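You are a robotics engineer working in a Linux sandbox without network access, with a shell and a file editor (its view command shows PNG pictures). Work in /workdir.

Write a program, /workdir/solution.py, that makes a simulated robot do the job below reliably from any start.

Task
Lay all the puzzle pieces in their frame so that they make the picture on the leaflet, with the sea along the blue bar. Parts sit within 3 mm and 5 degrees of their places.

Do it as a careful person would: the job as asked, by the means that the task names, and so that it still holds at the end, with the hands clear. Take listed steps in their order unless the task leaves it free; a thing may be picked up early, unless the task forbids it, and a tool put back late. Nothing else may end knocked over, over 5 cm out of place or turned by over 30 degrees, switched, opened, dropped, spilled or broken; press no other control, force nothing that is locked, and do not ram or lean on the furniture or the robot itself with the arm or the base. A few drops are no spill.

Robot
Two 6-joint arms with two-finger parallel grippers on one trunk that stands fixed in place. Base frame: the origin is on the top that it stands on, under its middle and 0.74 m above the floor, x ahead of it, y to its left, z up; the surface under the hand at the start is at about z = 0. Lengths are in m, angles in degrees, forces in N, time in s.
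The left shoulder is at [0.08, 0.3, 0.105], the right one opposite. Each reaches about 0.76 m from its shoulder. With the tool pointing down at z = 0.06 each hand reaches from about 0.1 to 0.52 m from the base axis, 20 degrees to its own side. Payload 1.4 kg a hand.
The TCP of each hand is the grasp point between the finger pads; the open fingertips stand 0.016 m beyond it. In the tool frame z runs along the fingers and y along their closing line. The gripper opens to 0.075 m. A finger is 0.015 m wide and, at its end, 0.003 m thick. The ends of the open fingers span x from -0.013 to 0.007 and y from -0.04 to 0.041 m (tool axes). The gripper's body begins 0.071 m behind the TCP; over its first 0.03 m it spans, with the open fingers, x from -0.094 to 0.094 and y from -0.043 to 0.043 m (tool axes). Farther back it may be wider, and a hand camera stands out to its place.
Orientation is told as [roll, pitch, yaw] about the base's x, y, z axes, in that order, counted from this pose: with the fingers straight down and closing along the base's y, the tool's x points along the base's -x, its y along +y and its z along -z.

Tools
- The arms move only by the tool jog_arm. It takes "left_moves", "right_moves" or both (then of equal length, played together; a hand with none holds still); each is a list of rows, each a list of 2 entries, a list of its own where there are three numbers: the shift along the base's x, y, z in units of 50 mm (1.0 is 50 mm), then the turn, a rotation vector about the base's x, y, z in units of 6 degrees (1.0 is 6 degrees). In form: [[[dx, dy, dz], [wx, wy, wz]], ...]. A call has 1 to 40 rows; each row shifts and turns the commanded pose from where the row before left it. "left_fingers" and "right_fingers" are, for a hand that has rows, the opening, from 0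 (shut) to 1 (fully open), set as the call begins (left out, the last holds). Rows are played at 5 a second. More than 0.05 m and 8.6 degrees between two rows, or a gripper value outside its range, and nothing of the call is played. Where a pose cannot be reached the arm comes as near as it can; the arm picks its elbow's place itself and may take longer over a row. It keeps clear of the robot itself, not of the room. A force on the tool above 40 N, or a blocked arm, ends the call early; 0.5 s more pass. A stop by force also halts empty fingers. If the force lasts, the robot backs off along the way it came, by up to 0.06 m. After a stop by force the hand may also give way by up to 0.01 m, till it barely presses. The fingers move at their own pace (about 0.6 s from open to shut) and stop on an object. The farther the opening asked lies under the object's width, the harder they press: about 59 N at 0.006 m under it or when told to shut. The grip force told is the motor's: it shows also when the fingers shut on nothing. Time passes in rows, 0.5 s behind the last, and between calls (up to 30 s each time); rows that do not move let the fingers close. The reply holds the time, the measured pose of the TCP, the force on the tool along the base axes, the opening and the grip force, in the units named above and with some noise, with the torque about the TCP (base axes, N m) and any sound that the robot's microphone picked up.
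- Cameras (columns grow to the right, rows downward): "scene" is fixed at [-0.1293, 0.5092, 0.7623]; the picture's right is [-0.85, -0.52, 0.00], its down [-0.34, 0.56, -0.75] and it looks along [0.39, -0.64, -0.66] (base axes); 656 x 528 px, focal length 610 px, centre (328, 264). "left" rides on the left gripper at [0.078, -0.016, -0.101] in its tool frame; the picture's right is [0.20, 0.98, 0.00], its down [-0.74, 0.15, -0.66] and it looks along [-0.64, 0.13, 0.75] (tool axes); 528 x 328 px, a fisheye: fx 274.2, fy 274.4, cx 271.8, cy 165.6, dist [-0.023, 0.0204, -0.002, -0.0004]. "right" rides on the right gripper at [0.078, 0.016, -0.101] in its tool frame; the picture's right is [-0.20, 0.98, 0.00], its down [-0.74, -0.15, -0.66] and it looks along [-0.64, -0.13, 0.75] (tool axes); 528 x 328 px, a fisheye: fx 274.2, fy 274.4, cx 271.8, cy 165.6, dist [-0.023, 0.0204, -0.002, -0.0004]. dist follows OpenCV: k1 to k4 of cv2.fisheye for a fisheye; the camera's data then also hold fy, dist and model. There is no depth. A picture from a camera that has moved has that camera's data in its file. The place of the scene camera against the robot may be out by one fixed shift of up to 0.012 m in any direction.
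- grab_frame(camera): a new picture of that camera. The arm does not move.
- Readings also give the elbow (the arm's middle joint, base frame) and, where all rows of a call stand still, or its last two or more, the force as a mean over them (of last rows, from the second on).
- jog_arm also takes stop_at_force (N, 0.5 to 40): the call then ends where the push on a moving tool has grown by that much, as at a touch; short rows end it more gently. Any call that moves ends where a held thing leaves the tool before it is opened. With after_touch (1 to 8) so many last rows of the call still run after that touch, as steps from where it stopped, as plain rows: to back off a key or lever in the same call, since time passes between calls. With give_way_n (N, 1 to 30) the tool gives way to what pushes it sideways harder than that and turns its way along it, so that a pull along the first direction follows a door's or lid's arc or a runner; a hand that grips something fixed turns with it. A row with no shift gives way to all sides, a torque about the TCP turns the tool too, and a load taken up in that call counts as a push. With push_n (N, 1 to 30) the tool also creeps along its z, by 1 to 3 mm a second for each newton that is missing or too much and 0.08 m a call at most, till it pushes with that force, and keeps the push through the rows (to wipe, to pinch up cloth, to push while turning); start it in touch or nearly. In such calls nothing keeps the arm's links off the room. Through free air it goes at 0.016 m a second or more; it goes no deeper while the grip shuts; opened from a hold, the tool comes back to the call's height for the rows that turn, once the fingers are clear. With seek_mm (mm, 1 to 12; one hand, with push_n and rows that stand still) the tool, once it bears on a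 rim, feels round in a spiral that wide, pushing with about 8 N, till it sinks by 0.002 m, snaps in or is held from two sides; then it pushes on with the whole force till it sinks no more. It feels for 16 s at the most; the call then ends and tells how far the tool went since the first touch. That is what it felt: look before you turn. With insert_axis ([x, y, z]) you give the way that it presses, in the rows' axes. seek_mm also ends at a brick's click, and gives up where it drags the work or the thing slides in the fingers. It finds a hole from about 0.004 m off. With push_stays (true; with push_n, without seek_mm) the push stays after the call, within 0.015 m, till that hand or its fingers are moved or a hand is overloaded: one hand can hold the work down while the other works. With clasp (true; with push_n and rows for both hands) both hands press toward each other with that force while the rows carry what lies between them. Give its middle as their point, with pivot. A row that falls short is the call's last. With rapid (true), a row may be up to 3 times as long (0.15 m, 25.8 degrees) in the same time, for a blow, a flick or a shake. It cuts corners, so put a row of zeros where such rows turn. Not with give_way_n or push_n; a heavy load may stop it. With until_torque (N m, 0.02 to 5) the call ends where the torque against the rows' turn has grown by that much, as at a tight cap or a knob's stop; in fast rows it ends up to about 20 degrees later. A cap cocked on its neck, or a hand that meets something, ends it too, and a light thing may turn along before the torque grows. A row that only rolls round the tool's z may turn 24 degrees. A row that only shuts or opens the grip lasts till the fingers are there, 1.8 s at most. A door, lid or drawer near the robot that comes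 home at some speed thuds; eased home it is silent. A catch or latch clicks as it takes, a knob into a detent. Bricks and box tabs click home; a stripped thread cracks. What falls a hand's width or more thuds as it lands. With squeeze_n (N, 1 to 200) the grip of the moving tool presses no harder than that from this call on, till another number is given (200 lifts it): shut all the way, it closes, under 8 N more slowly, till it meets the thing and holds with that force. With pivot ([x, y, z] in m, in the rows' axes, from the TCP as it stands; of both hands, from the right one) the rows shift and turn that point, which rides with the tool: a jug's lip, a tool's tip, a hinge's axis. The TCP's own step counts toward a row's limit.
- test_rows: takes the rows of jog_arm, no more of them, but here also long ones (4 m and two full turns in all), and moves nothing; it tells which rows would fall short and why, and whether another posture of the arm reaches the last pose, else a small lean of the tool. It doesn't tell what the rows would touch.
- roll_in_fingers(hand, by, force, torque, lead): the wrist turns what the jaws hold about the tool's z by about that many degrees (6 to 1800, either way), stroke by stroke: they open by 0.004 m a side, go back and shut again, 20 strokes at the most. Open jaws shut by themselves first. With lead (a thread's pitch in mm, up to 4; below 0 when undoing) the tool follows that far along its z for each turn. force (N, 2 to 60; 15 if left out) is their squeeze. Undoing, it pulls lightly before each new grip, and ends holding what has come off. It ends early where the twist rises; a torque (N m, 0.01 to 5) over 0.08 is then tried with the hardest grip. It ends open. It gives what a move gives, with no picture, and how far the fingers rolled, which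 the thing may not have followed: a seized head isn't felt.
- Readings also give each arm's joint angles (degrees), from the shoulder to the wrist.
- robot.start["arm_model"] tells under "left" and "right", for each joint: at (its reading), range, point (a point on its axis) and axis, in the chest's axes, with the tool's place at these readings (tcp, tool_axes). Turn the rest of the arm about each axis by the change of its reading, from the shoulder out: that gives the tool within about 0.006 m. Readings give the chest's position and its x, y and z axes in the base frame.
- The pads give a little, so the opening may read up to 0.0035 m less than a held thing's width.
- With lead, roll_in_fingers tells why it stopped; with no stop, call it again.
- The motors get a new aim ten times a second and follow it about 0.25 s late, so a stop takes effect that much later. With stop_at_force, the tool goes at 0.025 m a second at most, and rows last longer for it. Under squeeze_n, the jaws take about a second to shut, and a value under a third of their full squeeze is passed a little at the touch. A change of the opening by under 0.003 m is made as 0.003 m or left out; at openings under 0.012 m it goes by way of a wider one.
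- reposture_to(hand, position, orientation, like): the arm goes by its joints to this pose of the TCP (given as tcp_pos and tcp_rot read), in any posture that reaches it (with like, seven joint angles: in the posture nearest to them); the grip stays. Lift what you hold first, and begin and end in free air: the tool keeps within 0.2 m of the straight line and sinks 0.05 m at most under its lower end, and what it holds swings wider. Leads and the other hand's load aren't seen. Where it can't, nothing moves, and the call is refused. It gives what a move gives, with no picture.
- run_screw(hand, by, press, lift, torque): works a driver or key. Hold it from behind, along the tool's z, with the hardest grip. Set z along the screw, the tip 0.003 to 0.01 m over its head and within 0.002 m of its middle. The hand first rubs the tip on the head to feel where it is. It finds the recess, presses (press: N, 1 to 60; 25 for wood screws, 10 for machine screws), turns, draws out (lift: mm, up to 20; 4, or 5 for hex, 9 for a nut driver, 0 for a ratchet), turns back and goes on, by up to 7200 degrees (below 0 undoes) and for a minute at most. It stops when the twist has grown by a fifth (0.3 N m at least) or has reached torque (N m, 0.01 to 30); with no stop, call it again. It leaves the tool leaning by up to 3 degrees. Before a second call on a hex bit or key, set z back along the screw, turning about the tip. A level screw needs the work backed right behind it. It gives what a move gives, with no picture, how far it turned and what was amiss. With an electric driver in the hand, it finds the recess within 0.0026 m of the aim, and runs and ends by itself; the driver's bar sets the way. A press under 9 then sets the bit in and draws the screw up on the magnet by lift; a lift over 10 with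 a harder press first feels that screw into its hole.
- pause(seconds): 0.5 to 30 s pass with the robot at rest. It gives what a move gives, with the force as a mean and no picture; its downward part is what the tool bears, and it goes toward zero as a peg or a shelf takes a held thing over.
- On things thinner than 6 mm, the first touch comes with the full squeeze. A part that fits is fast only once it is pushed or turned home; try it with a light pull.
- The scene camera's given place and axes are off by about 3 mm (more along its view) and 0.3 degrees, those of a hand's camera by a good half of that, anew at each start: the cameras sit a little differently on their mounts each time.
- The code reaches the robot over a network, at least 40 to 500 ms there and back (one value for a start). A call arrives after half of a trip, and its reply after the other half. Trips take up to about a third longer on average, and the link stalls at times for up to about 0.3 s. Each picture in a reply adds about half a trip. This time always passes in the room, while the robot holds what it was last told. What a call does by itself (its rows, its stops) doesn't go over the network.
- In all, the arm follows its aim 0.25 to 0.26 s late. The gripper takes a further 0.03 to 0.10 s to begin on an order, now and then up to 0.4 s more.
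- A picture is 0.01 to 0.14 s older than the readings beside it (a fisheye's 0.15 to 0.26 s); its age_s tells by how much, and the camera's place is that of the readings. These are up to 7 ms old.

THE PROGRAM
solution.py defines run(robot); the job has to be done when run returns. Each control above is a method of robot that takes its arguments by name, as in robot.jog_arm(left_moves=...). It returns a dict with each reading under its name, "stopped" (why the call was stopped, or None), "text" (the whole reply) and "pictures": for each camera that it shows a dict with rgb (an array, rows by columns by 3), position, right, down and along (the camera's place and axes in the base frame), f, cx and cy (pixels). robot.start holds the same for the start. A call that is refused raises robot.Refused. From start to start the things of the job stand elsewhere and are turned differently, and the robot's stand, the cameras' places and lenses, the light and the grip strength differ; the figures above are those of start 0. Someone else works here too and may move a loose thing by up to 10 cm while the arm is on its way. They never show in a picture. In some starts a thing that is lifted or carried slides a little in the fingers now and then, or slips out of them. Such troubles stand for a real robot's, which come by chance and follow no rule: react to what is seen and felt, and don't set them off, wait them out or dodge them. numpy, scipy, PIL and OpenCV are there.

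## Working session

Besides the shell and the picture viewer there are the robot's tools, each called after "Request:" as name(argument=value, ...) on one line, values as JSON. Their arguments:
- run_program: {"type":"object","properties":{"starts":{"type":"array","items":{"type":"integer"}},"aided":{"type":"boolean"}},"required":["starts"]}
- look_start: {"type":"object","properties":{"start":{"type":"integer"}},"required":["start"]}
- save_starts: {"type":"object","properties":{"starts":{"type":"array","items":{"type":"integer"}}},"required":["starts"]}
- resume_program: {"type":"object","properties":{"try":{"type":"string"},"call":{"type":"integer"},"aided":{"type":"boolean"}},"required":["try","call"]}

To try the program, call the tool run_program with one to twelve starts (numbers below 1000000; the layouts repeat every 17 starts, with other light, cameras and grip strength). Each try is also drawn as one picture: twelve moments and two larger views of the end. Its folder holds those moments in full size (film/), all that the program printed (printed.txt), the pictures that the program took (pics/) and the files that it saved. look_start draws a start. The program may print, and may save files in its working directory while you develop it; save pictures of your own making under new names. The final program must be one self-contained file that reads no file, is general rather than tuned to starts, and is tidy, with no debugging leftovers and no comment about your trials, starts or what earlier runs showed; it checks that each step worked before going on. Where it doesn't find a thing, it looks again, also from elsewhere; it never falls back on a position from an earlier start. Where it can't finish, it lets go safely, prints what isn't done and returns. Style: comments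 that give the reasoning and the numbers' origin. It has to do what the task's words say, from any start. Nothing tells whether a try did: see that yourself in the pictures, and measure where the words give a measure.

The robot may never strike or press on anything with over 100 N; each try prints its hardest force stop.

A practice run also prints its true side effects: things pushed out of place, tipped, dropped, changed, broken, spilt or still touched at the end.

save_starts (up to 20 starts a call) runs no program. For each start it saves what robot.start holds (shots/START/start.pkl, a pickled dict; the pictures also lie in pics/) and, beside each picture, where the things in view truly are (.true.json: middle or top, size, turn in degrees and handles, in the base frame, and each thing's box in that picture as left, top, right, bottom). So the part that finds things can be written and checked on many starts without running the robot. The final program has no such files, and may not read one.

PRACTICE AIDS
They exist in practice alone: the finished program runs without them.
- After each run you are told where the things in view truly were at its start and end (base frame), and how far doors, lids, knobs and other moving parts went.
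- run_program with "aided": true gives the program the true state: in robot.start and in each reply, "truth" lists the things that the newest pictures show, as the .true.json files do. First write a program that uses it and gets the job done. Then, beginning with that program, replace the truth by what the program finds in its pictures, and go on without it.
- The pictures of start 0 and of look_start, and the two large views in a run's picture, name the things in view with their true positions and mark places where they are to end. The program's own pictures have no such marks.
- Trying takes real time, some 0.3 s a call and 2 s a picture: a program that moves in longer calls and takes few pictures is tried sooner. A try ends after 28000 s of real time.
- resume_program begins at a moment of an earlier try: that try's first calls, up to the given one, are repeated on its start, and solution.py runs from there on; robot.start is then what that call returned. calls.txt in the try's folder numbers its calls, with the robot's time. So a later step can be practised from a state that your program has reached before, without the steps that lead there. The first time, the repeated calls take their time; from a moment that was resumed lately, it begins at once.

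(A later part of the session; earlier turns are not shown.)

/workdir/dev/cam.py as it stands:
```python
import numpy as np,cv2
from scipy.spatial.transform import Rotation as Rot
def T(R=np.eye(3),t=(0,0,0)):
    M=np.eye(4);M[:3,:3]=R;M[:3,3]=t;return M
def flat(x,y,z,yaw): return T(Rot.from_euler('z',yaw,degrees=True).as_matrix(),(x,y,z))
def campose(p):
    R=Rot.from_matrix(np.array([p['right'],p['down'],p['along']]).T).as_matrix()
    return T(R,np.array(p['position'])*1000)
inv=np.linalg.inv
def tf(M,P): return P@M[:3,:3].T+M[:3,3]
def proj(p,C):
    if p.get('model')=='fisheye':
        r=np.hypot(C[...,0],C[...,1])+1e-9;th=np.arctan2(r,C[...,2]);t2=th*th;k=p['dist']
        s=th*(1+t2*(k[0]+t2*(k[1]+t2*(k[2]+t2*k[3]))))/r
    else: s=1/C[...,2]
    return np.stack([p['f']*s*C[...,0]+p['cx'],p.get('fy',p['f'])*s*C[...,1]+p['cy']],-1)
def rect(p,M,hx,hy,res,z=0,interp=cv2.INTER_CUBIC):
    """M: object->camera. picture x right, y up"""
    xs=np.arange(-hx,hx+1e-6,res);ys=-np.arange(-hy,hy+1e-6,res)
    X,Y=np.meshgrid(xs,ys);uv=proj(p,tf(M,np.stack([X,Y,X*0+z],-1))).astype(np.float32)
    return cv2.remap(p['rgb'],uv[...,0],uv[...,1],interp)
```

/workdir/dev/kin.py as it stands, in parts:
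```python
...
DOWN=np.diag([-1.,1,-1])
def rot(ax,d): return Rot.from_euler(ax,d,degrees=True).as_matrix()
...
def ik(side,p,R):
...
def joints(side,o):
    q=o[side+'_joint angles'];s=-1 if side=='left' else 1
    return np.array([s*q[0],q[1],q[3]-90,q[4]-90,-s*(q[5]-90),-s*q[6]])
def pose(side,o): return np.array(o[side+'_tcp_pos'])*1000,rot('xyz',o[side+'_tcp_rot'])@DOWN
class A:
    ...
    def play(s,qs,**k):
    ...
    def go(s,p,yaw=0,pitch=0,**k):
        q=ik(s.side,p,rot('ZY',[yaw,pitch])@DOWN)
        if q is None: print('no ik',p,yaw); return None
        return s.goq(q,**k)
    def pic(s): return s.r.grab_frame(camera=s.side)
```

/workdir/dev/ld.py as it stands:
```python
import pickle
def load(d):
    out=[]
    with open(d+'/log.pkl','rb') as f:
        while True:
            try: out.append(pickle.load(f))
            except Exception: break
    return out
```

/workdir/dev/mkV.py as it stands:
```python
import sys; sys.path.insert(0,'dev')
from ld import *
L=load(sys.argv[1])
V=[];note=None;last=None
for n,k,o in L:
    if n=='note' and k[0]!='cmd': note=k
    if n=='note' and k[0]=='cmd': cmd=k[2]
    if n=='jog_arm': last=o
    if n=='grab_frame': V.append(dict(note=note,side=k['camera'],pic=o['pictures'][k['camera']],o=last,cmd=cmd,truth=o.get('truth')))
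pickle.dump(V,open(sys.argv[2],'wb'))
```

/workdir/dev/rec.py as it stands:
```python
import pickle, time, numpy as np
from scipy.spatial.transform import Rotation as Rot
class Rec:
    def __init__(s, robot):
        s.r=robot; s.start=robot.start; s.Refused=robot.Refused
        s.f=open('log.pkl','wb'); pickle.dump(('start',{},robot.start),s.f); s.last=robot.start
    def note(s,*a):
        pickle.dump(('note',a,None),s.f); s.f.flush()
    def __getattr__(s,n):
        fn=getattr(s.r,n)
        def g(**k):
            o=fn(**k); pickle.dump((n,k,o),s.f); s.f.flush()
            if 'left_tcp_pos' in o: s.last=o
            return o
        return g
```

```bash
cd /workdir; python3 dev/mkV.py runs/004_start4 dev/V4.pkl; cat > dev/r2.py <<'EOF'
import sys; sys.path.insert(0,'dev')
from cam import *
from kin import *
import pickle
np.set_printoptions(precision=2,suppress=True,linewidth=150)
V=pickle.load(open('dev/V4.pkl','rb'))
q0=V[0]['cmd']
for v in V[3:]:
    print(v['note'][0][0],np.round(v['note'][1:],1),joints('right',v['o'])-(q0 if v['note'][0]!='dither' else v['cmd']))
a=[V[i]['pic']['rgb'][:,:,::-1] for i in (0,1,2,3,20,50)]
cv2.imwrite('dev/a.png',np.vstack([np.hstack(a[i:i+3]) for i in range(0,6,3)]))
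EOF
python3 dev/r2.py; python3 -c "import matplotlib; print(matplotlib.__version__)"
```

```text
f [0] [-0.34  1.74 -1.51  1.47  0.5   0.54]
r [0.] [-0.34  1.74 -1.51  1.47  0.5   0.54]
r [0.3] [-0.34  1.74 -1.51  1.47  0.6   0.54]
r [0.6] [-0.24  1.64 -1.51  1.57  0.7   0.54]
r [0.9] [ 0.06  1.64 -1.51  1.57  0.7   0.64]
r [1.2] [ 0.06  1.74 -1.51  1.57  0.7   0.64]
r [1.5] [ 0.36  1.74 -1.51  1.67  0.7   0.64]
r [1.8] [ 0.46  1.74 -1.51  1.67  0.8   0.74]
r [2.1] [ 0.56  1.74 -1.51  1.77  1.    1.24]
r [2.4] [ 0.66  1.74 -1.51  1.87  1.3   1.24]
r [2.7] [ 0.96  2.04 -1.61  1.97  1.5   1.54]
r [3.] [ 1.26  2.24 -1.91  1.97  1.7   1.84]
r [2.7] [ 1.26  2.24 -1.91  1.87  1.7   1.94]
r [2.4] [ 1.16  2.24 -1.91  1.87  1.7   1.94]
r [2.1] [ 1.06  2.24 -1.91  1.77  1.7   1.94]
r [1.8] [ 1.06  2.24 -1.91  1.67  1.6   1.84]
r [1.5] [ 0.96  2.24 -1.91  1.67  1.6   1.84]
r [1.2] [ 0.96  2.24 -1.81  1.67  1.5   1.84]
r [0.9] [ 0.96  1.84 -1.81  1.57  1.5   1.74]
r [0.6] [ 0.96  1.54 -1.51  1.57  1.5   1.54]
r [0.3] [ 0.96  1.34 -1.21  1.47  1.4   0.84]
r [0.] [ 0.76  1.04 -0.91  1.37  1.3   0.74]
r [-0.3] [ 0.46  0.94 -0.71  1.17  0.9   0.34]
r [-0.6] [ 0.26  0.84 -0.61  0.97  0.8   0.24]
r [-0.9] [ 0.16  0.44 -0.21  0.47  0.3   0.14]
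r [-1.2] [-0.14  0.44 -0.01  0.27  0.2  -0.26]
r [-1.5] [-0.14  0.04  0.19 -0.03 -0.4  -0.56]
r [-1.8] [-0.44 -0.36  0.49 -0.13 -0.4  -0.86]
r [-2.1] [-0.44 -0.66  0.79 -0.43 -0.9  -1.46]
r [-2.4] [-0.64 -1.56  1.49 -0.93 -1.   -1.56]
r [-2.7] [-0.74 -1.66  1.99 -1.43 -1.5  -1.66]
r [-3.] [-1.04 -1.66  1.99 -1.53 -1.6  -1.86]
r [-2.7] [-1.04 -1.66  1.99 -1.53 -1.6  -1.96]
r [-2.4] [-1.04 -1.66  1.99 -1.53 -1.6  -1.96]
r [-2.1] [-1.04 -1.66  1.99 -1.53 -1.6  -1.86]
r [-1.8] [-0.84 -1.66  1.99 -1.43 -1.6  -1.86]
r [-1.5] [-0.74 -1.66  1.99 -1.43 -1.5  -1.86]
r [-1.2] [-0.64 -1.56  1.89 -1.33 -1.5  -1.86]
r [-0.9] [-0.64 -1.56  1.89 -1.33 -1.4  -1.76]
r [-0.6] [-0.64 -1.06  1.69 -1.23 -1.4  -1.66]
r [-0.3] [-0.64 -1.06  1.69 -1.23 -1.3  -1.46]
r [-0.] [-0.54 -0.56  0.89 -1.03 -1.1  -1.06]
r [0.3] [-0.34 -0.56  0.89 -1.03 -0.9  -0.76]
r [0.6] [-0.04 -0.26  0.69 -0.73 -0.8  -0.46]
r [0.9] [ 0.06  0.04  0.29 -0.23 -0.3   0.04]
r [1.2] [ 0.26  0.34 -0.01  0.17 -0.    0.14]
r [1.5] [ 0.36  0.44 -0.11  0.17  0.2   0.14]
r [1.8] [ 0.66  0.94 -0.51  0.47  0.3   0.44]
r [2.1] [ 0.66  1.34 -0.81  0.77  0.6   0.74]
r [2.4] [ 0.96  1.54 -1.21  1.17  1.    1.24]
r [2.7] [ 0.96  1.94 -1.51  1.47  1.6   1.44]
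r [3.] [ 1.16  2.24 -1.71  1.77  1.8   1.64]Traceback (most recent call last):
  File "<string>", line 1, in <module>
    import matplotlib; print(matplotlib.__version__)
    ^^^^^^^^^^^^^^^^^
ModuleNotFoundError: No module named 'matplotlib'
```

View /workdir/dev/a.png

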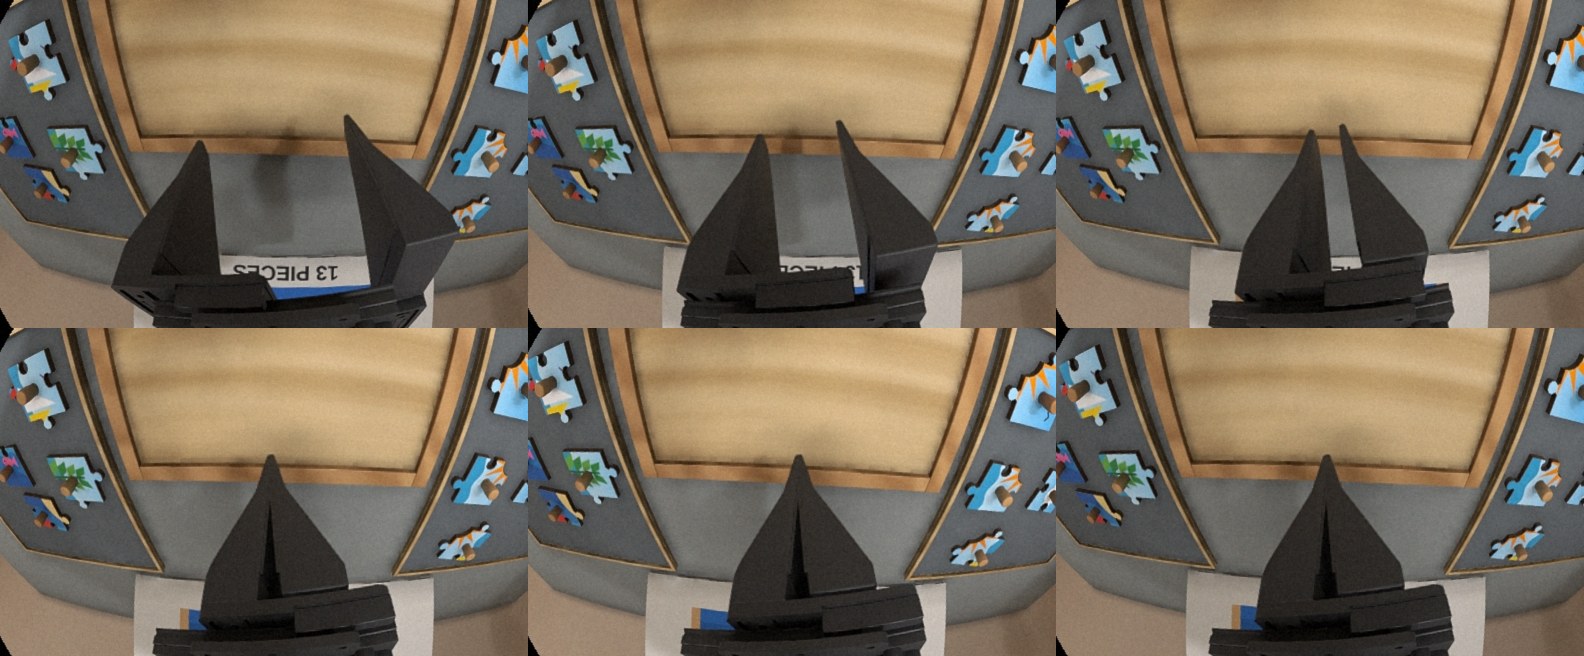

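```bash
cd /workdir; cat > dev/r3.py <<'EOF'
import sys; sys.path.insert(0,'dev')
from cam import *
import pickle
V=pickle.load(open('dev/V.pkl','rb'))
a=[cv2.resize(V[i]['pic']['rgb'][:230,:,::-1],None,fx=3,fy=3,interpolation=cv2.INTER_CUBIC) for i in (2,13)]
cv2.imwrite('dev/a.png',np.vstack(a))
EOF
python3 dev/r3.py
```

```text
(no output)
```

View /workdir/dev/a.png

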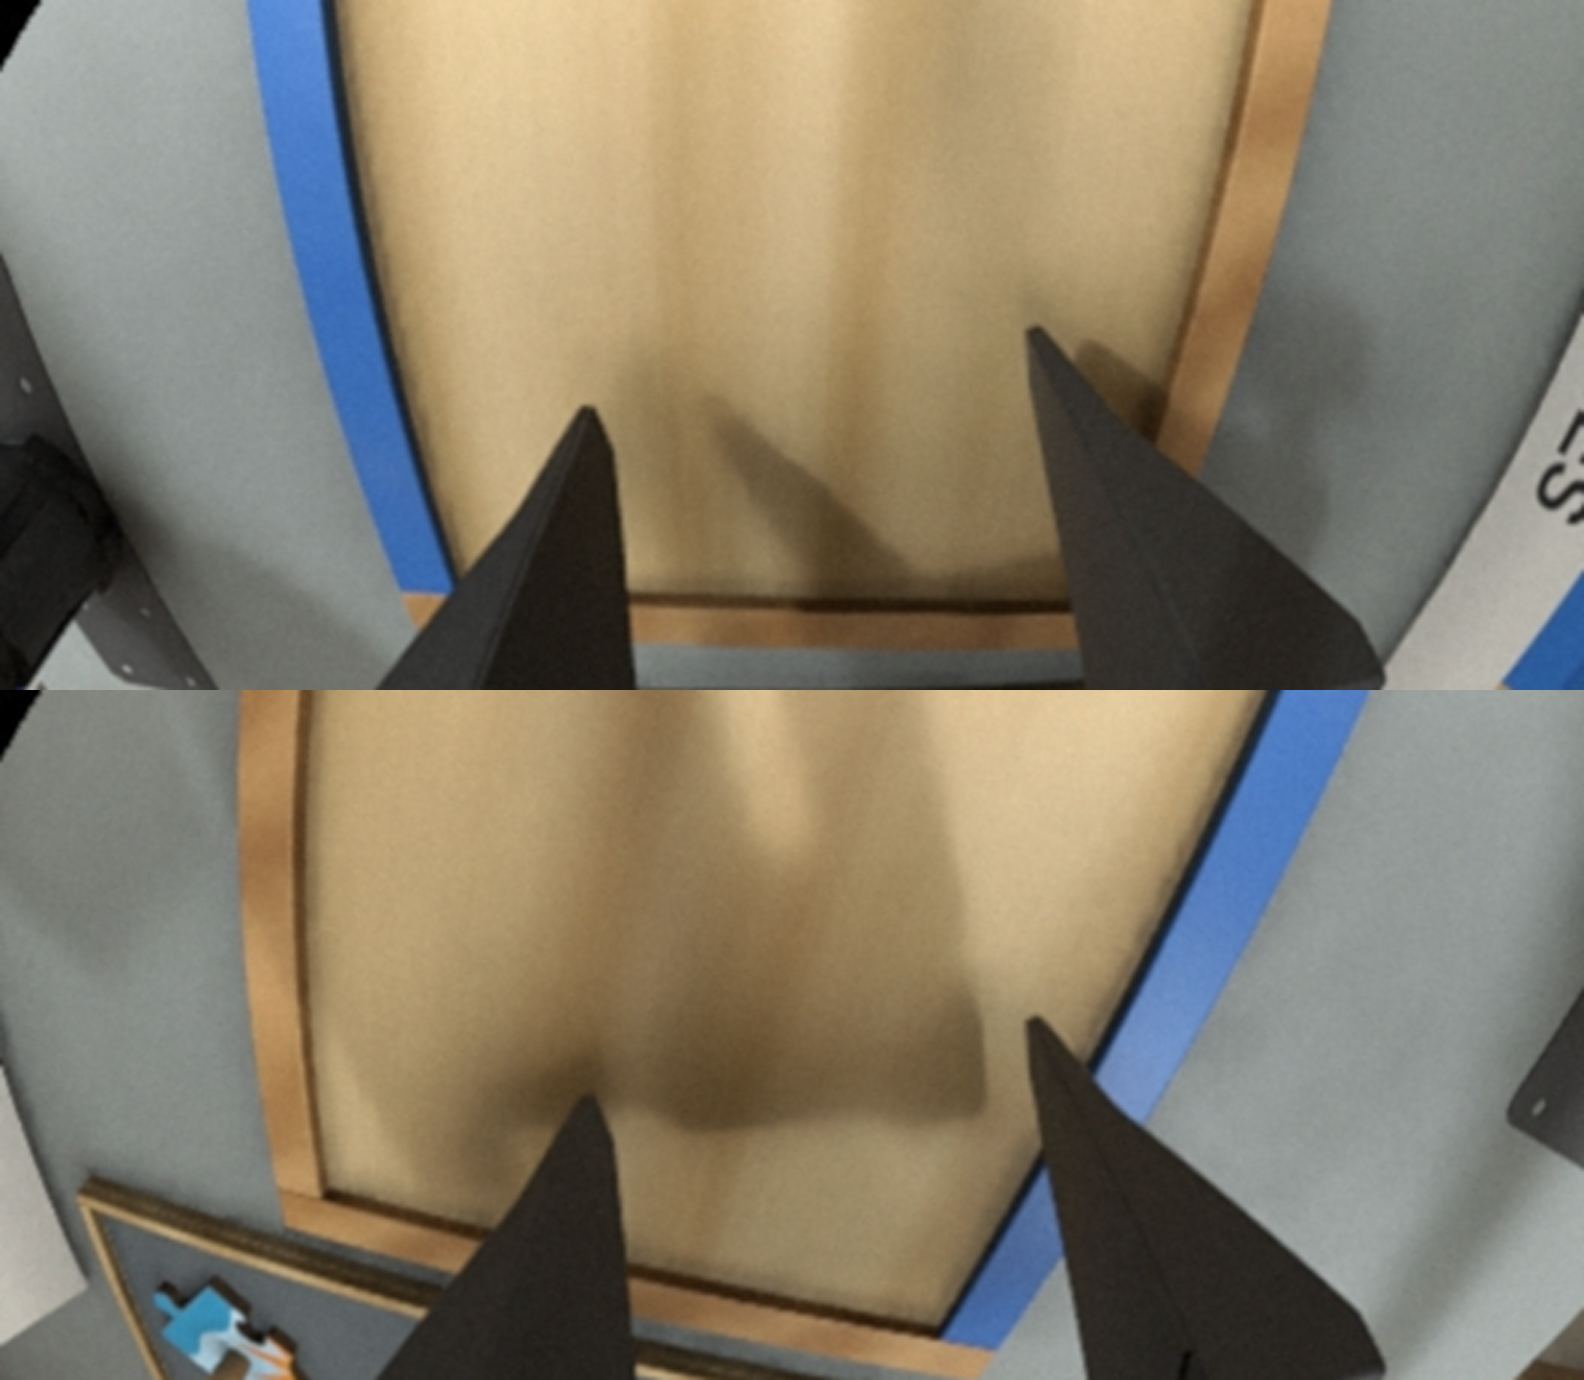

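```bash
cd /workdir; cat dev/rec.py dev/kin.py > solution.py; cat >> solution.py <<'EOF'
def run(robot):
    np.set_printoptions(suppress=True,precision=2,linewidth=170)
    r=Rec(robot); a=A(r,'right'); l=A(r,'left'); a.verbose=l.verbose=False
    T=robot.start['truth']
    fc=np.array([t for t in T if t['name']=='puzzle frame'][0]['centre'])*1000
    for i,t in enumerate([t for t in T if 'piece' in t['name']]):
        if i not in (1,3,6,7): continue
        c=np.array(t['centre'])*1000
        arm=a
        base=np.degrees(np.arctan2(c[1]-(300 if arm is l else -300),c[0]-60))
        for dy,off,pt in ((-95,15,0),(-50,5,10),(0,5,10),(50,15,0),(95,5,10)):
            p=c+rot('z',base+dy)@[off,0,0]; p[2]=64
            if ik(arm.side,p,rot('ZY',[base+dy,pt])@DOWN) is None: continue
            if np.linalg.norm(p-arm.p)>80: arm.go(p+[0,0,15],base+dy,pt)
            if arm.go(p,base+dy,pt): r.note('piece',i,t); arm.pic()
    a.go([fc[0]-40,fc[1],60],10); q0=a.q.copy()
    D=np.array([0.55,1.2,-1.2,1.4,1.15,1.2]); rng=np.random.default_rng(0)
    for rep,n,hi,lo in ((1,10,1.8,0.6),(1,20,2.2,0.6),(1,36,1.8,0.6),(2,8,1.5,0.5),(2,16,1.4,0.5),(1,12,1,1),(1,12,1.3,1.3),(1,20,1.4,0.8)):
        E=[];t0=r.last['clock']
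        for k in range(8):
            q=q0+rng.normal(size=6)*0.7
            qs=[q+D*(-1)**i*A_ for i,A_ in enumerate(np.linspace(hi,lo,n)) for _ in range(rep)]+[q]
            o=a.play(qs,rapid=True); r.note('dither',rep,n,hi,lo)
            if n in (36,16): a.pic()
            E.append(np.r_[pose('right',o)[0]-a.p,joints('right',o)-q])
        E=np.array(E); print(rep,n,hi,lo,round((r.last['clock']-t0)/8,1),'\n  ',E.mean(0),'\n  ',E.std(0))
EOF
```

```text
(no output)
```

Request:
run_program(starts=[4], aided=true)

```text
start 4: the program ran to its end; ended at 387 s after 119 calls; force stops 0; side effects: none; picture: runs/005_start4/film.png
truly, at the start (base frame, m): puzzle frame middle [0.266, -0.25, 0.007], turned -90.0 degrees; puzzle piece middle [0.112, 0.141, 0.012], turned -151.0 degrees; puzzle piece middle [0.359, -0.531, 0.018], turned -98.0 degrees; puzzle piece middle [0.213, 0.034, 0.018], turned 175.0 degrees; puzzle piece middle [0.286, -0.558, 0.018], turned 88.0 degrees; puzzle piece middle [0.312, -0.442, 0.018], turned -3.0 degrees; puzzle piece middle [0.214, -0.454, 0.018], turned 3.0 degrees; puzzle piece middle [0.397, -0.027, 0.018], turned 166.0 degrees; puzzle piece middle [0.306, -0.058, 0.018], turned -4.0 degrees; puzzle piece middle [0.306, 0.04, 0.018], turned -6.0 degrees; puzzle piece middle [0.202, -0.638, 0.018], turned 2.0 degrees; puzzle piece middle [0.044, -0.469, 0.012], turned 58.0 degrees; puzzle piece middle [0.202, -0.058, 0.018], turned 0.0 degrees; round sun piece middle [0.34, 0.131, 0.018], turned -78.0 degrees; second puzzle tray middle [0.306, -0.54, 0.006], turned -90.0 degrees; first puzzle tray middle [0.306, 0.04, 0.006], turned -90.0 degrees
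truly, at the end (base frame, m): puzzle frame middle [0.266, -0.25, 0.007], turned -90.0 degrees; puzzle piece middle [0.112, 0.141, 0.012], turned -151.0 degrees; puzzle piece middle [0.359, -0.531, 0.018], turned -98.0 degrees; puzzle piece middle [0.213, 0.034, 0.018], turned 175.0 degrees; puzzle piece middle [0.286, -0.558, 0.018], turned 88.0 degrees; puzzle piece middle [0.312, -0.442, 0.018], turned -3.0 degrees; puzzle piece middle [0.214, -0.454, 0.018], turned 3.0 degrees; puzzle piece middle [0.397, -0.027, 0.018], turned 166.0 degrees; puzzle piece middle [0.306, -0.058, 0.018], turned -4.0 degrees; puzzle piece middle [0.306, 0.04, 0.018], turned -6.0 degrees; puzzle piece middle [0.202, -0.638, 0.018], turned 2.0 degrees; puzzle piece middle [0.044, -0.469, 0.012], turned 58.0 degrees; puzzle piece middle [0.202, -0.058, 0.018], turned 0.0 degrees; round sun piece middle [0.34, 0.131, 0.018], turned -78.0 degrees; first puzzle tray middle [0.306, 0.04, 0.006], turned -90.0 degrees; second puzzle tray middle [0.306, -0.54, 0.006], turned -90.0 degrees
1 10 1.8 0.6 2.9 
   [ 0.09 -0.46 -0.82  0.01  0.55 -0.15  0.11 -0.14  0.05] 
   [2.76 1.56 0.8  0.14 0.12 0.22 0.5  0.29 0.16]
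1 20 2.2 0.6 4.9 
   [-0.37  1.25 -1.06  0.22  0.52 -0.07 -0.01  0.17 -0.22] 
   [1.09 1.04 0.65 0.17 0.11 0.17 0.38 0.22 0.19]
1 36 1.8 0.6 8.4 
   [-0.1   1.04 -1.72  0.23  0.59 -0.01 -0.17  0.05 -0.27] 
   [2.6  1.12 0.76 0.09 0.15 0.21 0.4  0.33 0.12]
2 8 1.5 0.5 4.2 
   [-1.04  0.95 -0.89  0.26  0.23  0.1   0.02  0.05 -0.26] 
   [0.6  0.58 0.63 0.13 0.07 0.11 0.18 0.11 0.19]
2 16 1.4 0.5 7.7 
   [-0.66  0.41 -1.24  0.16  0.38  0.07 -0.04  0.05 -0.1 ] 
   [0.8  0.37 0.53 0.06 0.14 0.15 0.11 0.07 0.08]
1 12 1 1 3.4 
   [-0.81  0.79 -1.8   0.05  0.32  0.22 -0.22  0.24 -0.13] 
   [3.58 1.44 1.35 0.21 0.17 0.35 0.43 0.55 0.25]
1 12 1.3 1.3 3.4 
   [-0.09  0.37 -0.91  0.1   0.43 -0.08 -0.01 -0.02 -0.21] 
   [1.76 1.5  1.25 0.13 0.17 0.25 0.44 0.36 0.17]
1 20 1.4 0.8 5.0 
   [-1.51 -0.8  -0.65 -0.1   0.34  0.01  0.31  0.01  0.02] 
   [1.34 1.49 1.22 0.18 0.18 0.38 0.46 0.39 0.13]
```

```bash
cd /workdir; python3 dev/mkV.py runs/005_start4 dev/V5.pkl; cat > dev/fit0.py <<'EOF'
import sys; sys.path.insert(0,'dev')
from cam import *
import pickle
np.set_printoptions(precision=2,suppress=True,linewidth=160)
V=pickle.load(open('dev/V.pkl','rb'));V4=pickle.load(open('dev/V4.pkl','rb'));V5=pickle.load(open('dev/V5.pkl','rb'))
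def gmask(vs):
    m=np.percentile(np.array([v['pic']['rgb'].max(2) for v in vs]),85,axis=0)<85
    return cv2.dilate(m.astype(np.uint8),np.ones((13,13)))
MASK={s:gmask([v for v in V if v['side']==s]) for s in('left','right')}
m=np.zeros((328,528),np.uint8);cv2.fillPoly(m,[np.array([[270,115],[200,240],[190,290],[140,295],[140,328],[410,328],[400,250],[355,240]])],1);MASK['shut']=m
def match(p,M,P,N,D,L,mask):
    uv=proj(p,tf(M,P));tg=proj(p,tf(M,P+np.cross([0,0,1],N)*.1))-uv;tg/=np.linalg.norm(tg,axis=1)[:,None]
    n=np.stack([tg[:,1],-tg[:,0]],1);n*=np.sign(((proj(p,tf(M,P+.1*N))-uv)*n).sum(1))[:,None]
    s=np.arange(-L-1,L+1.01,.5)
    im=p.setdefault('fl',cv2.GaussianBlur(p['rgb'].astype(np.float32),(0,0),.5))
    pr=0
    for k in(-1,0,1):
        g=(uv[:,None]+n[:,None]*s[None,:,None]+k*tg[:,None]).astype(np.float32)
        pr=pr+cv2.remap(im,g[...,0],g[...,1],cv2.INTER_CUBIC,borderMode=cv2.BORDER_REPLICATE)/3
    d=pr[:,:-4]-pr[:,4:];s=s[2:-2];mag=np.linalg.norm(d,axis=2)+1e-6
    cs=(d*D[:,None]).sum(2)/mag/np.linalg.norm(D,axis=1)[:,None]
    pk=np.zeros_like(mag,bool);pk[:,1:-1]=(mag[:,1:-1]>=mag[:,:-2])&(mag[:,1:-1]>mag[:,2:])
    sc=pk*np.clip(cs,0,1)*mag/(mag+15)*np.exp(-.5*(s/L)**2)
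    j=np.clip(sc.argmax(1),1,len(s)-2);i=np.arange(len(P))
    a,b,c=mag[i,j-1],mag[i,j],mag[i,j+1];off=s[j]+.25*np.clip((a-c)/(a-2*b+c-1e-9),-1,1)
    q=uv+n*off[:,None];h,w=mask.shape
    ok=(uv[:,0]>4)&(uv[:,0]<w-5)&(uv[:,1]>4)&(uv[:,1]<h-5)
    ok&=mask[np.clip(q[:,1],0,h-1).astype(int),np.clip(q[:,0],0,w-1).astype(int)]==0
    return q,n,sc[i,j]*ok,ok
def ex(x): return T(Rot.from_rotvec(x[3:],degrees=True).as_matrix(),x[:3])
def fit(p,M0,model,mask,Ls,sig):
    x=np.zeros(6)
    for L in Ls:
        P,N,D,lab=model(inv(M0@ex(x))[:3,3])
        q,n,w0,ok=match(p,M0@ex(x),P,N,D,L,mask);w0=w0*(w0>.25)
        f=lambda x:((proj(p,tf(M0@ex(x),P))-q)*n).sum(1)
        for it in range(4):
            r=f(x);J=np.stack([(f(x+e*1e-3)-r)/1e-3 for e in np.eye(6)],1);sg=max(L/4,.4)
            w=w0/(1+(r/sg)**2)**2/sg**2/3
            x=x-np.linalg.solve(J.T@(J*w[:,None])+np.diag(1/sig**2),J.T@(w*r)+x/sig**2)
    r=f(x)
    return M0@ex(x),dict(x=x,q=q,n=n,w=w,r=r,ok=ok,w0=w0,lab=lab,P=P,frac=((w0>0)&(abs(r)<1)).sum()/max(ok.sum(),1))
def frame_model(g):
    ix,iy,ox,oy,ob,h=g
    def m(cam):
        P=[];N=[];D=[];lab=[]
        for nx,ny,di,do,ln in((1,0,ix,ox,82),(-1,0,ix,ox,82),(0,1,iy,oy,110),(0,-1,iy,ob,110)):
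            n=np.array([nx,ny,0.]);t=np.array([-ny,nx,0.]);col=np.array([60,115,200.] if ny<0 else [175,128,78.])
            for s in np.arange(-ln,ln+1,2.):
                face=cam@n<di
                P+=[n*do+t*s,n*di+t*s,n*di+t*s-[0,0,h]];N+=[n,-n,-n]
                D+=[col-([125,130,128] if cam@n<do else col*.4),col*.6 if face else col-[120,95,55],(col*.3-[150,120,75])*(1 if face else -1)];lab+=[0,1,2]
        return np.array(P),np.array(N),np.array(D),np.array(lab)
    return m
def draw(p,I,k=2):
    im=cv2.resize(p['rgb'][:,:,::-1],None,fx=k,fy=k)
    for q,n,r,w,ok in zip(I['q'],I['n'],I['r'],I['w0'],I['ok']):
        if ok: cv2.circle(im,tuple(((q+n*r+.5)*k).astype(int)),1,(0,255,0) if w>0 and abs(r)<1 else (0,0,255),-1)
    return im
if __name__=='__main__':
    from scipy.optimize import least_squares
    g=np.array([113,85,127,99,102,7.]);F=[v for v in V if v['note'][0]=='frame']
    W=flat(317.5,-200,14,-90);Ms=[inv(campose(v['pic']))@W for v in F]
    for rnd in range(3):
        R=[fit(v['pic'],M,frame_model(g),MASK['right'],(30,20,12,6,3,2) if rnd==0 else (3,2),np.array([10,10,10,3,3,3.])) for v,M in zip(F,Ms)]
        Ms=[r[0] for r in R];print([round(r[1]['frac'],2) for r in R])
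        def res(x):
            gg=x[:6].copy();gg[2]=127;P=frame_model(gg)(np.zeros(3))[0];o=[x[6:]*.1]
            for i,(v,(M,I)) in enumerate(zip(F,R)):
                if I['frac']>.5:o.append(((proj(v['pic'],tf(M@ex(x[6+6*i:12+6*i]),P))-I['q'])*I['n']).sum(1)*(I['w0']>0))
            return np.concatenate(o)
        s=least_squares(res,np.r_[g,np.zeros(6*len(F))],loss='cauchy',f_scale=.4,max_nfev=15);g=s.x[:6];print(g,np.median(abs(s.fun[s.fun!=0])))
        Ms=[M@ex(s.x[6+6*i:12+6*i]) for i,M in enumerate(Ms)]
    from kin import pose,joints
    for v,M in zip(F,Ms):
        E=W@inv(M)@inv(campose(v['pic']));p,_=pose('right',v['o'])
        print(tf(E,p)-p,Rot.from_matrix(E[:3,:3]).as_rotvec(degrees=True),joints('right',v['o']))
    a=[draw(v['pic'],r[1],1) for v,r in zip(F,R)][:12]
    cv2.imwrite('dev/a.png',np.vstack([np.hstack(a[i:i+3]) for i in range(0,12,3)]))
EOF
time python3 dev/fit0.py
```

```text
[np.float64(0.99), np.float64(0.92), np.float64(0.68), np.float64(0.65), np.float64(0.88), np.float64(0.75), np.float64(0.81), np.float64(0.7), np.float64(1.0), np.float64(0.87), np.float64(0.73), np.float64(1.0), np.float64(0.84), np.float64(0.72)]
[112.73  84.7  127.    99.   101.84   5.26] 0.10767963164681271
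[np.float64(0.99), np.float64(0.99), np.float64(0.99), np.float64(0.64), np.float64(1.0), np.float64(0.96), np.float64(0.98), np.float64(0.98), np.float64(1.0), np.float64(1.0), np.float64(0.98), np.float64(1.0), np.float64(1.0), np.float64(1.0)]
[112.72  84.69 364.09  99.   101.83   5.23] 0.10543665795647868
[np.float64(0.86), np.float64(0.99), np.float64(0.99), np.float64(0.49), np.float64(0.87), np.float64(0.87), np.float64(0.98), np.float64(0.98), np.float64(0.96), np.float64(0.95), np.float64(0.96), np.float64(0.95), np.float64(1.0), np.float64(1.0)]
[  112.65    84.65 -5037.34    98.95   101.79     5.22] 0.11103127763530321
[ 1.49 -3.48  2.89] [-0.24 -2.38 -0.6 ] [ -6.1   4.8   9.5 -13.4   0.3 -67.5]
[-0.39 -5.96  0.78] [-0.61 -1.15 -1.51] [ -3.1   6.7  25.  -25.4  17.7 -70.3]
[ 1.46 -1.25  3.28] [ 1.   -1.58 -1.43] [  3.7   5.   27.2 -30.8   1.5 -78. ]
[-11.7    3.33   4.79] [ 0.17 -2.18 -2.44] [  4.9  22.  -14.4  -9.1   0.9 -36.3]
[ 3.3  -1.24 -0.78] [-0.52 -1.77 -1.69] [  6.5  25.6  -0.5  -9.3  10.3 -35.9]
[-0.07  1.3   2.33] [ 0.77 -1.02 -1.59] [  9.7  16.9  13.2 -28.3   1.4 -39.2]
[ 2.75  4.7  -2.75] [ 0.89 -2.45 -2.29] [20.6 33.2 -9.8 -5.1  1.  -2.1]
[-2.25  2.4   2.05] [ 0.9  -0.69 -1.73] [ 20.8  22.3   6.1 -26.2   0.9  -1.8]
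[-2.99  4.84  2.58] [ 2.11 -1.06 -2.03] [ 36.6  22.7 -15.6  -8.7   0.9  32.1]
[-5.1   7.69 -1.92] [ 1.54 -1.75 -1.65] [ 35.6  26.   -0.9  -8.9 -10.1  32.3]
[-5.51  3.69  2.15] [ 0.2  -1.2  -1.66] [ 32.3  17.4  12.7 -28.   -1.4  37. ]
[-4.69  3.27  2.26] [ 2.09 -1.   -1.9 ] [ 47.9   4.2  10.4 -13.6  -0.9  70.5]
[-9.95  4.12  0.02] [ 1.89 -0.71 -1.48] [ 45.9   5.9  25.7 -26.2 -17.9  72.6]
[-6.17  2.12  2.53] [ 0.79 -1.37 -1.58] [ 39.2   4.1  28.2 -30.9  -1.3  80.2]
real	0m19.134s
user	0m22.920s
sys	0m0.557s
```

```bash
cd /workdir; cat > dev/fit1.py <<'EOF'
from fit0 import *
from kin import pose,joints,ik,fk
g=[112.7,84.7,126.9,98.9,101.8,5.3]
for VV,W,mk in ((V4[4:],flat(210.5,-248,14,-91),'shut'),([v for v in V5 if v['note'][0]=='dither'],flat(267.5,-250,14,-90),'right')):
    E=np.eye(4);out=[]
    for k,v in enumerate(VV):
        C=campose(v['pic'])
        M,I=fit(v['pic'],inv(E@C)@W,frame_model(g),MASK[mk],(30,20,12,6,3,2) if k==0 else (8,4,2),np.array([10,10,10,3,3,3.]))
        E=W@inv(M)@inv(C);p,R=pose('right',v['o'])
        qt=ik('right',tf(E,p),E[:3,:3]@R);qm=ik('right',p,R)
        if k%2==0 or mk=='right': print(np.round(v['note'][1],1),round(I['frac'],2),tf(E,p)-p,Rot.from_matrix(E[:3,:3]).as_rotvec(degrees=True),qt-qm)
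EOF
cd /workdir; python3 dev/fit1.py
```

```text
0.0 1.0 [-0.09 -0.67  1.76] [-1.87 -2.59  0.86] [ 1.65 -2.11  1.16 -1.09 -2.44 -0.81]
0.6 1.0 [-0.07 -1.09  1.96] [-1.99 -2.67  0.79] [ 1.63 -2.18  1.16 -1.08 -2.57 -0.87]
1.2 0.99 [-0.06 -1.13  1.9 ] [-2.   -2.79  0.74] [ 1.64 -2.28  1.25 -1.16 -2.62 -0.94]
1.8 1.0 [ 0.35 -1.46  1.7 ] [-2.02 -2.89  0.69] [ 1.58 -2.27  1.27 -1.27 -2.68 -0.92]
2.4 1.0 [ 0.92 -1.42  1.47] [-2.   -3.02  0.74] [ 1.57 -2.26  1.27 -1.42 -2.7  -0.88]
3.0 1.0 [ 1.36 -0.95  1.38] [-1.92 -3.16  0.69] [ 1.62 -2.25  1.27 -1.54 -2.68 -0.98]
2.4 0.99 [ 0.74 -0.53  1.33] [-1.93 -3.02  0.92] [ 1.77 -2.23  1.29 -1.46 -2.65 -0.91]
1.8 1.0 [ 0.08 -0.24  1.62] [-1.87 -2.87  1.03] [ 1.84 -2.24  1.26 -1.28 -2.56 -0.85]
1.2 0.99 [0.09 0.35 1.95] [-1.78 -2.8   1.24] [ 1.93 -2.18  1.13 -1.18 -2.45 -0.73]
0.6 1.0 [-0.75  0.35  1.91] [-1.75 -2.65  1.22] [ 1.95 -2.22  1.2  -1.07 -2.38 -0.74]
0.0 1.0 [-0.98  0.6   1.8 ] [-1.76 -2.58  1.23] [ 2.03 -2.2   1.19 -1.02 -2.37 -0.82]
-0.6 1.0 [-1.27  0.5   2.2 ] [-1.79 -2.55  1.26] [ 2.04 -2.27  1.18 -0.91 -2.38 -0.79]
-1.2 1.0 [-0.8   0.4   2.03] [-1.77 -2.57  1.24] [ 1.97 -2.22  1.18 -0.99 -2.36 -0.72]
-1.8 0.98 [-0.58  0.76  2.46] [-1.83 -2.53  1.2 ] [ 2.07 -2.14  1.02 -0.87 -2.41 -0.83]
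-2.4 0.99 [-0.82  0.79  2.19] [-1.75 -2.5   1.22] [ 2.06 -2.19  1.12 -0.91 -2.33 -0.76]
-3.0 1.0 [-0.78  0.64  2.28] [-1.89 -2.54  1.12] [ 2.1  -2.22  1.15 -0.91 -2.47 -0.88]
-2.4 1.0 [-0.66  0.37  2.23] [-1.83 -2.58  1.08] [ 1.99 -2.26  1.18 -0.96 -2.42 -0.82]
-1.8 1.0 [-0.33  0.11  2.11] [-1.87 -2.64  0.8 ] [ 1.9  -2.23  1.18 -1.02 -2.48 -1.01]
-1.2 1.0 [-0.23 -0.78  2.07] [-1.9  -2.77  0.63] [ 1.7  -2.36  1.29 -1.11 -2.54 -0.98]
-0.6 0.98 [ 0.73 -1.09  1.99] [-2.01 -2.83  0.57] [ 1.64 -2.2   1.17 -1.19 -2.65 -0.99]
-0.0 1.0 [ 1.08 -1.02  2.3 ] [-2.06 -3.03  0.57] [ 1.69 -2.29  1.18 -1.29 -2.76 -1.03]
0.6 0.99 [ 1.36 -1.08  1.97] [-2.01 -3.04  0.57] [ 1.63 -2.23  1.19 -1.37 -2.72 -0.99]
1.2 0.99 [ 1.33 -1.05  1.85] [-1.94 -3.12  0.62] [ 1.62 -2.31  1.24 -1.44 -2.68 -0.96]
1.8 0.99 [ 1.38 -0.99  1.77] [-1.97 -3.14  0.6 ] [ 1.64 -2.27  1.23 -1.47 -2.72 -1.02]
2.4 1.0 [ 1.46 -1.09  1.7 ] [-1.91 -3.17  0.68] [ 1.59 -2.28  1.24 -1.5  -2.68 -0.92]
3.0 1.0 [ 1.42 -1.09  1.44] [-2.   -3.21  0.61] [ 1.63 -2.29  1.27 -1.55 -2.77 -1.08]
1 0.85 [-1.52 -0.7   1.93] [-1.88 -2.97  0.41] [ 2.07 -2.83  1.43 -0.88 -2.71 -1.56]
1 0.87 [-1.65 -0.05  1.79] [-1.77 -2.98  0.51] [ 2.22 -2.88  1.46 -0.89 -2.6  -1.63]
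1 0.86 [-1.51  0.18  1.94] [-1.9  -2.99  0.62] [ 2.3  -2.86  1.43 -0.91 -2.66 -1.63]
1 0.87 [-0.99 -0.28  1.57] [-1.79 -3.1   0.7 ] [ 2.22 -2.83  1.41 -0.98 -2.63 -1.51]
1 0.86 [-1.43  0.39  1.83] [-1.78 -2.96  0.63] [ 2.33 -2.76  1.36 -0.88 -2.59 -1.68]
1 0.86 [-1.87  0.21  1.84] [-1.65 -2.93  0.72] [ 2.16 -2.92  1.53 -0.94 -2.42 -1.39]
1 0.85 [-0.72 -0.64  1.58] [-1.82 -3.18  0.44] [ 2.02 -2.88  1.48 -1.11 -2.66 -1.57]
1 0.87 [-1.5   0.36  1.31] [-1.8  -3.06  0.78] [ 2.31 -2.94  1.58 -1.1  -2.53 -1.53]
2 0.87 [-1.5   0.37  1.78] [-1.77 -3.04  0.73] [ 2.4  -2.81  1.39 -0.88 -2.6  -1.68]
2 0.86 [-1.68 -0.15  2.09] [-1.9  -3.01  0.52] [ 2.25 -2.88  1.46 -0.86 -2.71 -1.66]
2 0.86 [-1.58 -0.07  2.06] [-1.76 -3.    0.54] [ 2.22 -2.87  1.41 -0.85 -2.62 -1.6 ]
2 0.87 [-1.26  0.36  1.51] [-1.76 -3.03  0.82] [ 2.31 -2.78  1.45 -1.02 -2.54 -1.52]
2 0.87 [-1.15 -0.14  1.36] [-1.91 -3.04  0.53] [ 2.29 -2.75  1.37 -0.94 -2.69 -1.78]
2 0.87 [-1.23  0.01  1.52] [-1.76 -3.02  0.76] [ 2.21 -2.82  1.43 -1.   -2.53 -1.46]
2 0.87 [-1.79 -0.02  2.04] [-1.86 -2.99  0.63] [ 2.3  -2.91  1.45 -0.87 -2.7  -1.55]
2 0.86 [-1.62  0.22  2.42] [-1.77 -2.96  0.51] [ 2.21 -2.84  1.42 -0.86 -2.62 -1.54]
```

```bash
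cd /workdir; cat > dev/fit2.py <<'EOF'
from fit0 import *
VJ=[[(-1,5),(-1,-5),(-1,-5)],[(1,-5),(1,0),(1,-5)],[(-1,2),(-1,-2),(-1,2)]]
HJ=[[(1,4),(-1,-5),(1,-5),(-1,5)],[(1,-5),(-1,-2),(1,-5),(-1,5)]]
def feats(k):
    c,r=k%4,k//4;o=[]
    if c<3:o.append(((1,0),VJ[r][c][0],VJ[r][c][1]))
    if c>0:o.append(((-1,0),-VJ[r][c-1][0],VJ[r][c-1][1]))
    if r<2:o.append(((0,1),HJ[r][c][0],HJ[r][c][1]))
    if r>0:o.append(((0,-1),-HJ[r-1][c][0],HJ[r-1][c][1]))
    return o
def sdf(k,X,Y):
    if k==12: return np.hypot(X,Y)-15.5
    d=np.maximum(abs(X),abs(Y))-27.5
    for n,s,o in feats(k):
        u=X*n[0]+Y*n[1]-28;v=X*abs(n[1])+Y*abs(n[0])-o
        t=np.minimum(np.hypot(u-s*7,v)-6,np.maximum(abs(v)-4,abs(u)-5))
        d=np.minimum(d,t+.5) if s>0 else np.maximum(d,.5-t)
    return np.maximum(d,16.5-np.hypot(X+(k%4+.5)*56-168,Y+(k//4+.5)*56-112))
def pmodel(k):
    def m(cam):
        P=[];N=[]
        if k==12:
            for a in np.arange(0,6.28,.1): n=np.array([np.cos(a),np.sin(a),0]);P.append(n*15.5);N.append(n)
        else:
          for n in((1,0),(-1,0),(0,1),(0,-1)):
            n=np.array([*n,0.]);t=np.array([-n[1],n[0],0])
            for s in np.arange(-26,26.1,1):
                p=n*27.5+t*s
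                if all(abs(sdf(k,*(p+t*e)[:2]))<.01 for e in(-1.5,0,1.5)):P.append(p);N.append(n)
        return np.array(P),np.array(N),np.ones((len(P),3))*([1,1,0] if k==12 else [0,.5,1] if k in(1,2,3) else 1),np.zeros(len(P))
    return m
if __name__=='__main__':
  out=[];tiles=[]
  for k in range(13):
    S=[];Wt=[]
    for v in V+V5:
        if v['note'][0]!='piece' or v['note'][1]!=k: continue
        t=v['note'][2];c=np.array(t['centre'])*1000;p=v['pic']
        M=inv(campose(p))@flat(c[0],c[1],c[2]-6,t['yaw'])
        im=rect(p,M,70,70,1).astype(np.float32);f=((im.max(2)-im.min(2)>30)|(im.max(2)>190)).astype(np.float32)-.5;f[im.max(2)<1]=0
        X,Y=np.meshgrid(np.arange(-44,45.),-np.arange(-44,45.));d=sdf(k,X,Y)
        sc=cv2.matchTemplate(f,((d<0)*1.-((d>0)&(d<5))).astype(np.float32),cv2.TM_CCORR);j,i=np.unravel_index(sc.argmax(),sc.shape)
        M=M@flat(i-26,26-j,0,0)
        M,I=fit(p,M,pmodel(k),MASK[v['side']],(10,6,3,2,2),np.array([10,10,5,2,2,3.]))
        if I['frac']<.7: print('bad',k,I['frac']);continue
        out.append((k,v,M))
        im=rect(p,M,44,44,.25).astype(np.float32)
        w=rect(dict(p,rgb=cv2.erode(1-MASK[v['side']],np.ones((5,5)),borderValue=0)),M,44,44,.25,interp=cv2.INTER_NEAREST).astype(float)
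        X,Y=np.meshgrid(np.arange(-44,44.1,.25),-np.arange(-44,44.1,.25));ins=(sdf(k,X,Y)<-1)&(w>0)
        sat=((im.max(2)-im.min(2))/(im.max(2)+1))[ins].mean()
        w=w*sat**6;S.append(im*w[...,None]);Wt.append(w)
    a=sum(S)/(sum(Wt)[...,None]+1e-12);a*=235/np.percentile(a.max(2)[sdf(k,X,Y)<0],90)
    tiles.append(np.clip(a,0,255).astype(np.uint8))
  pickle.dump(out,open('dev/PF.pkl','wb'));pickle.dump(tiles,open('dev/tiles.pkl','wb'))
  cv2.imwrite('dev/a.png',np.vstack([np.hstack(tiles[i:i+4]) for i in(8,4,0)])[:,:,::-1])
EOF
python3 dev/fit2.py
```

```text
bad 6 0.35714285714285715
```

View /workdir/dev/a.png

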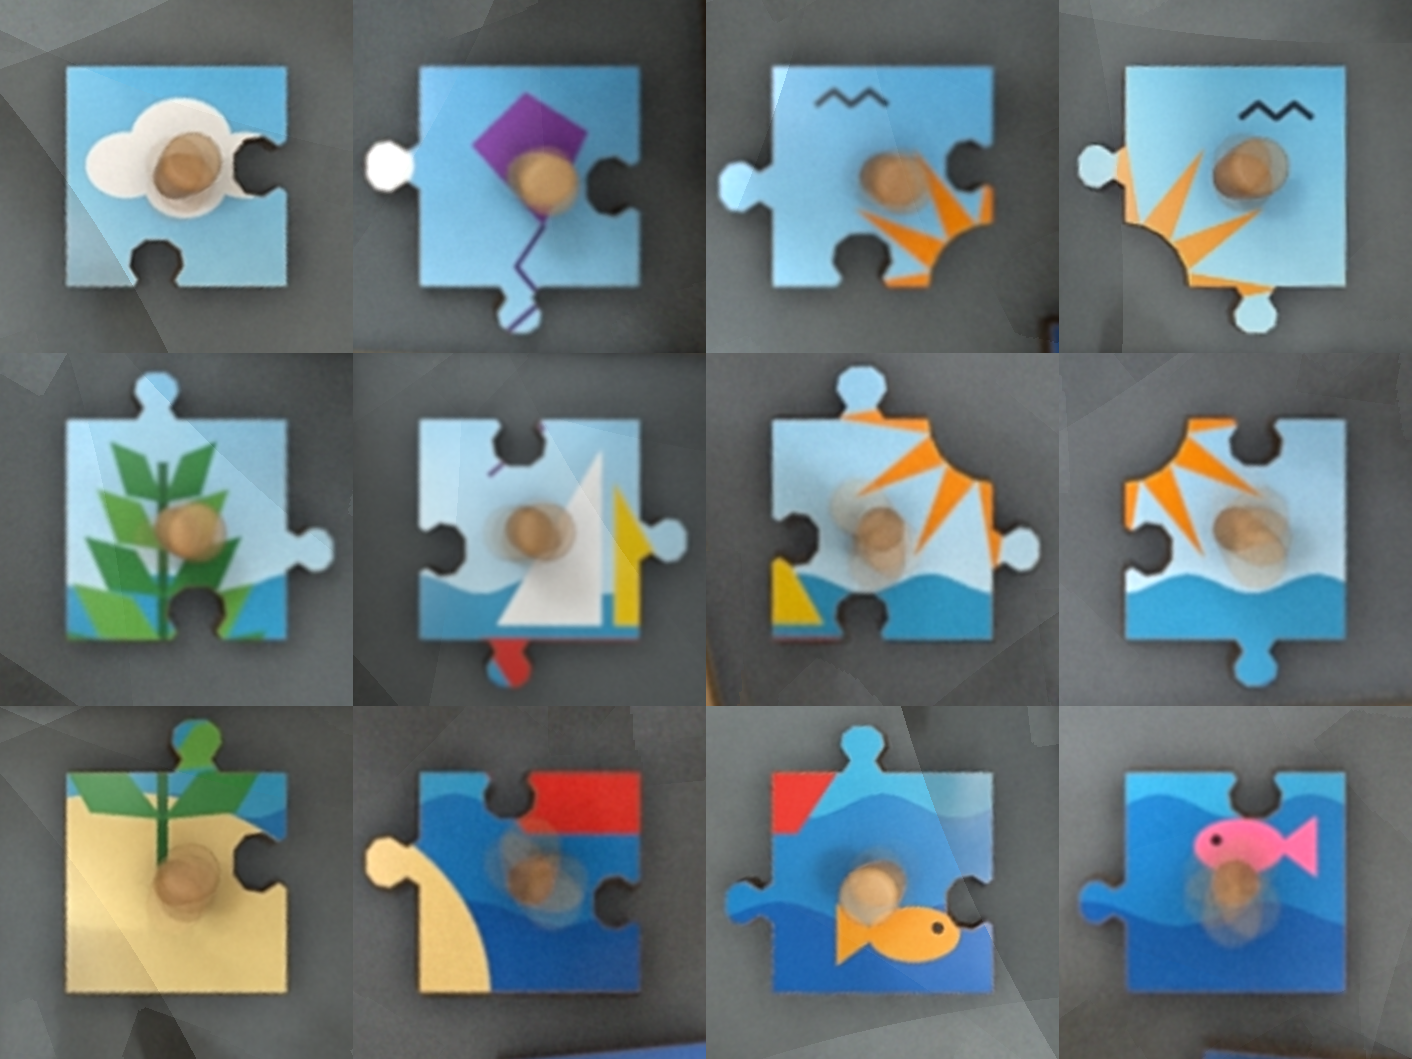

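```bash
cd /workdir; cat > dev/r4.py <<'EOF'
from fit2 import *
tiles=pickle.load(open('dev/tiles.pkl','rb'));s=7
X,Y=np.meshgrid(np.arange(224*s)/s,168-np.arange(168*s)/s)
best=np.full(X.shape,9.);im=np.zeros(X.shape+(3,),np.uint8)
for k in range(13):
    cx,cy=((k%4+.5)*56,(k//4+.5)*56) if k<12 else (168,112)
    d=sdf(k,X-cx,Y-cy);t=cv2.remap(tiles[k],((X-cx+44)*4).astype(np.float32),((44-Y+cy)*4).astype(np.float32),cv2.INTER_CUBIC)
    m=d<best;im[m]=t[m];best[m]=d[m]
pickle.dump(im,open('dev/mosaic.pkl','wb'))
im=im[:,:,::-1].copy()
for x in range(0,224,10):
    cv2.putText(im,str(x),(x*s,12),0,.45,(0,0,0));cv2.putText(im,str(x),(x*s,168*s-4),0,.45,(255,255,255))
    for y in range(0,168,10): cv2.drawMarker(im,(x*s,(168-y)*s),(0,0,0),cv2.MARKER_CROSS,7)
for y in range(10,168,10): cv2.putText(im,str(y),(4,(168-y)*s),0,.45,(0,0,0))
cv2.imwrite('dev/a.png',im)
z=lambda k,x,y:cv2.resize(tiles[k][int((44-y)*4)-44:int((44-y)*4)+44,int((44+x)*4)-44:int((44+x)*4)+44],None,fx=4,fy=4,interpolation=cv2.INTER_CUBIC)
cv2.imwrite('dev/b.png',np.hstack([z(0,5,32),z(11,5,-32),z(8,-5,-22),z(0,22,5)])[:,:,::-1])
EOF
python3 dev/r4.py
```

```text
(no output)
```

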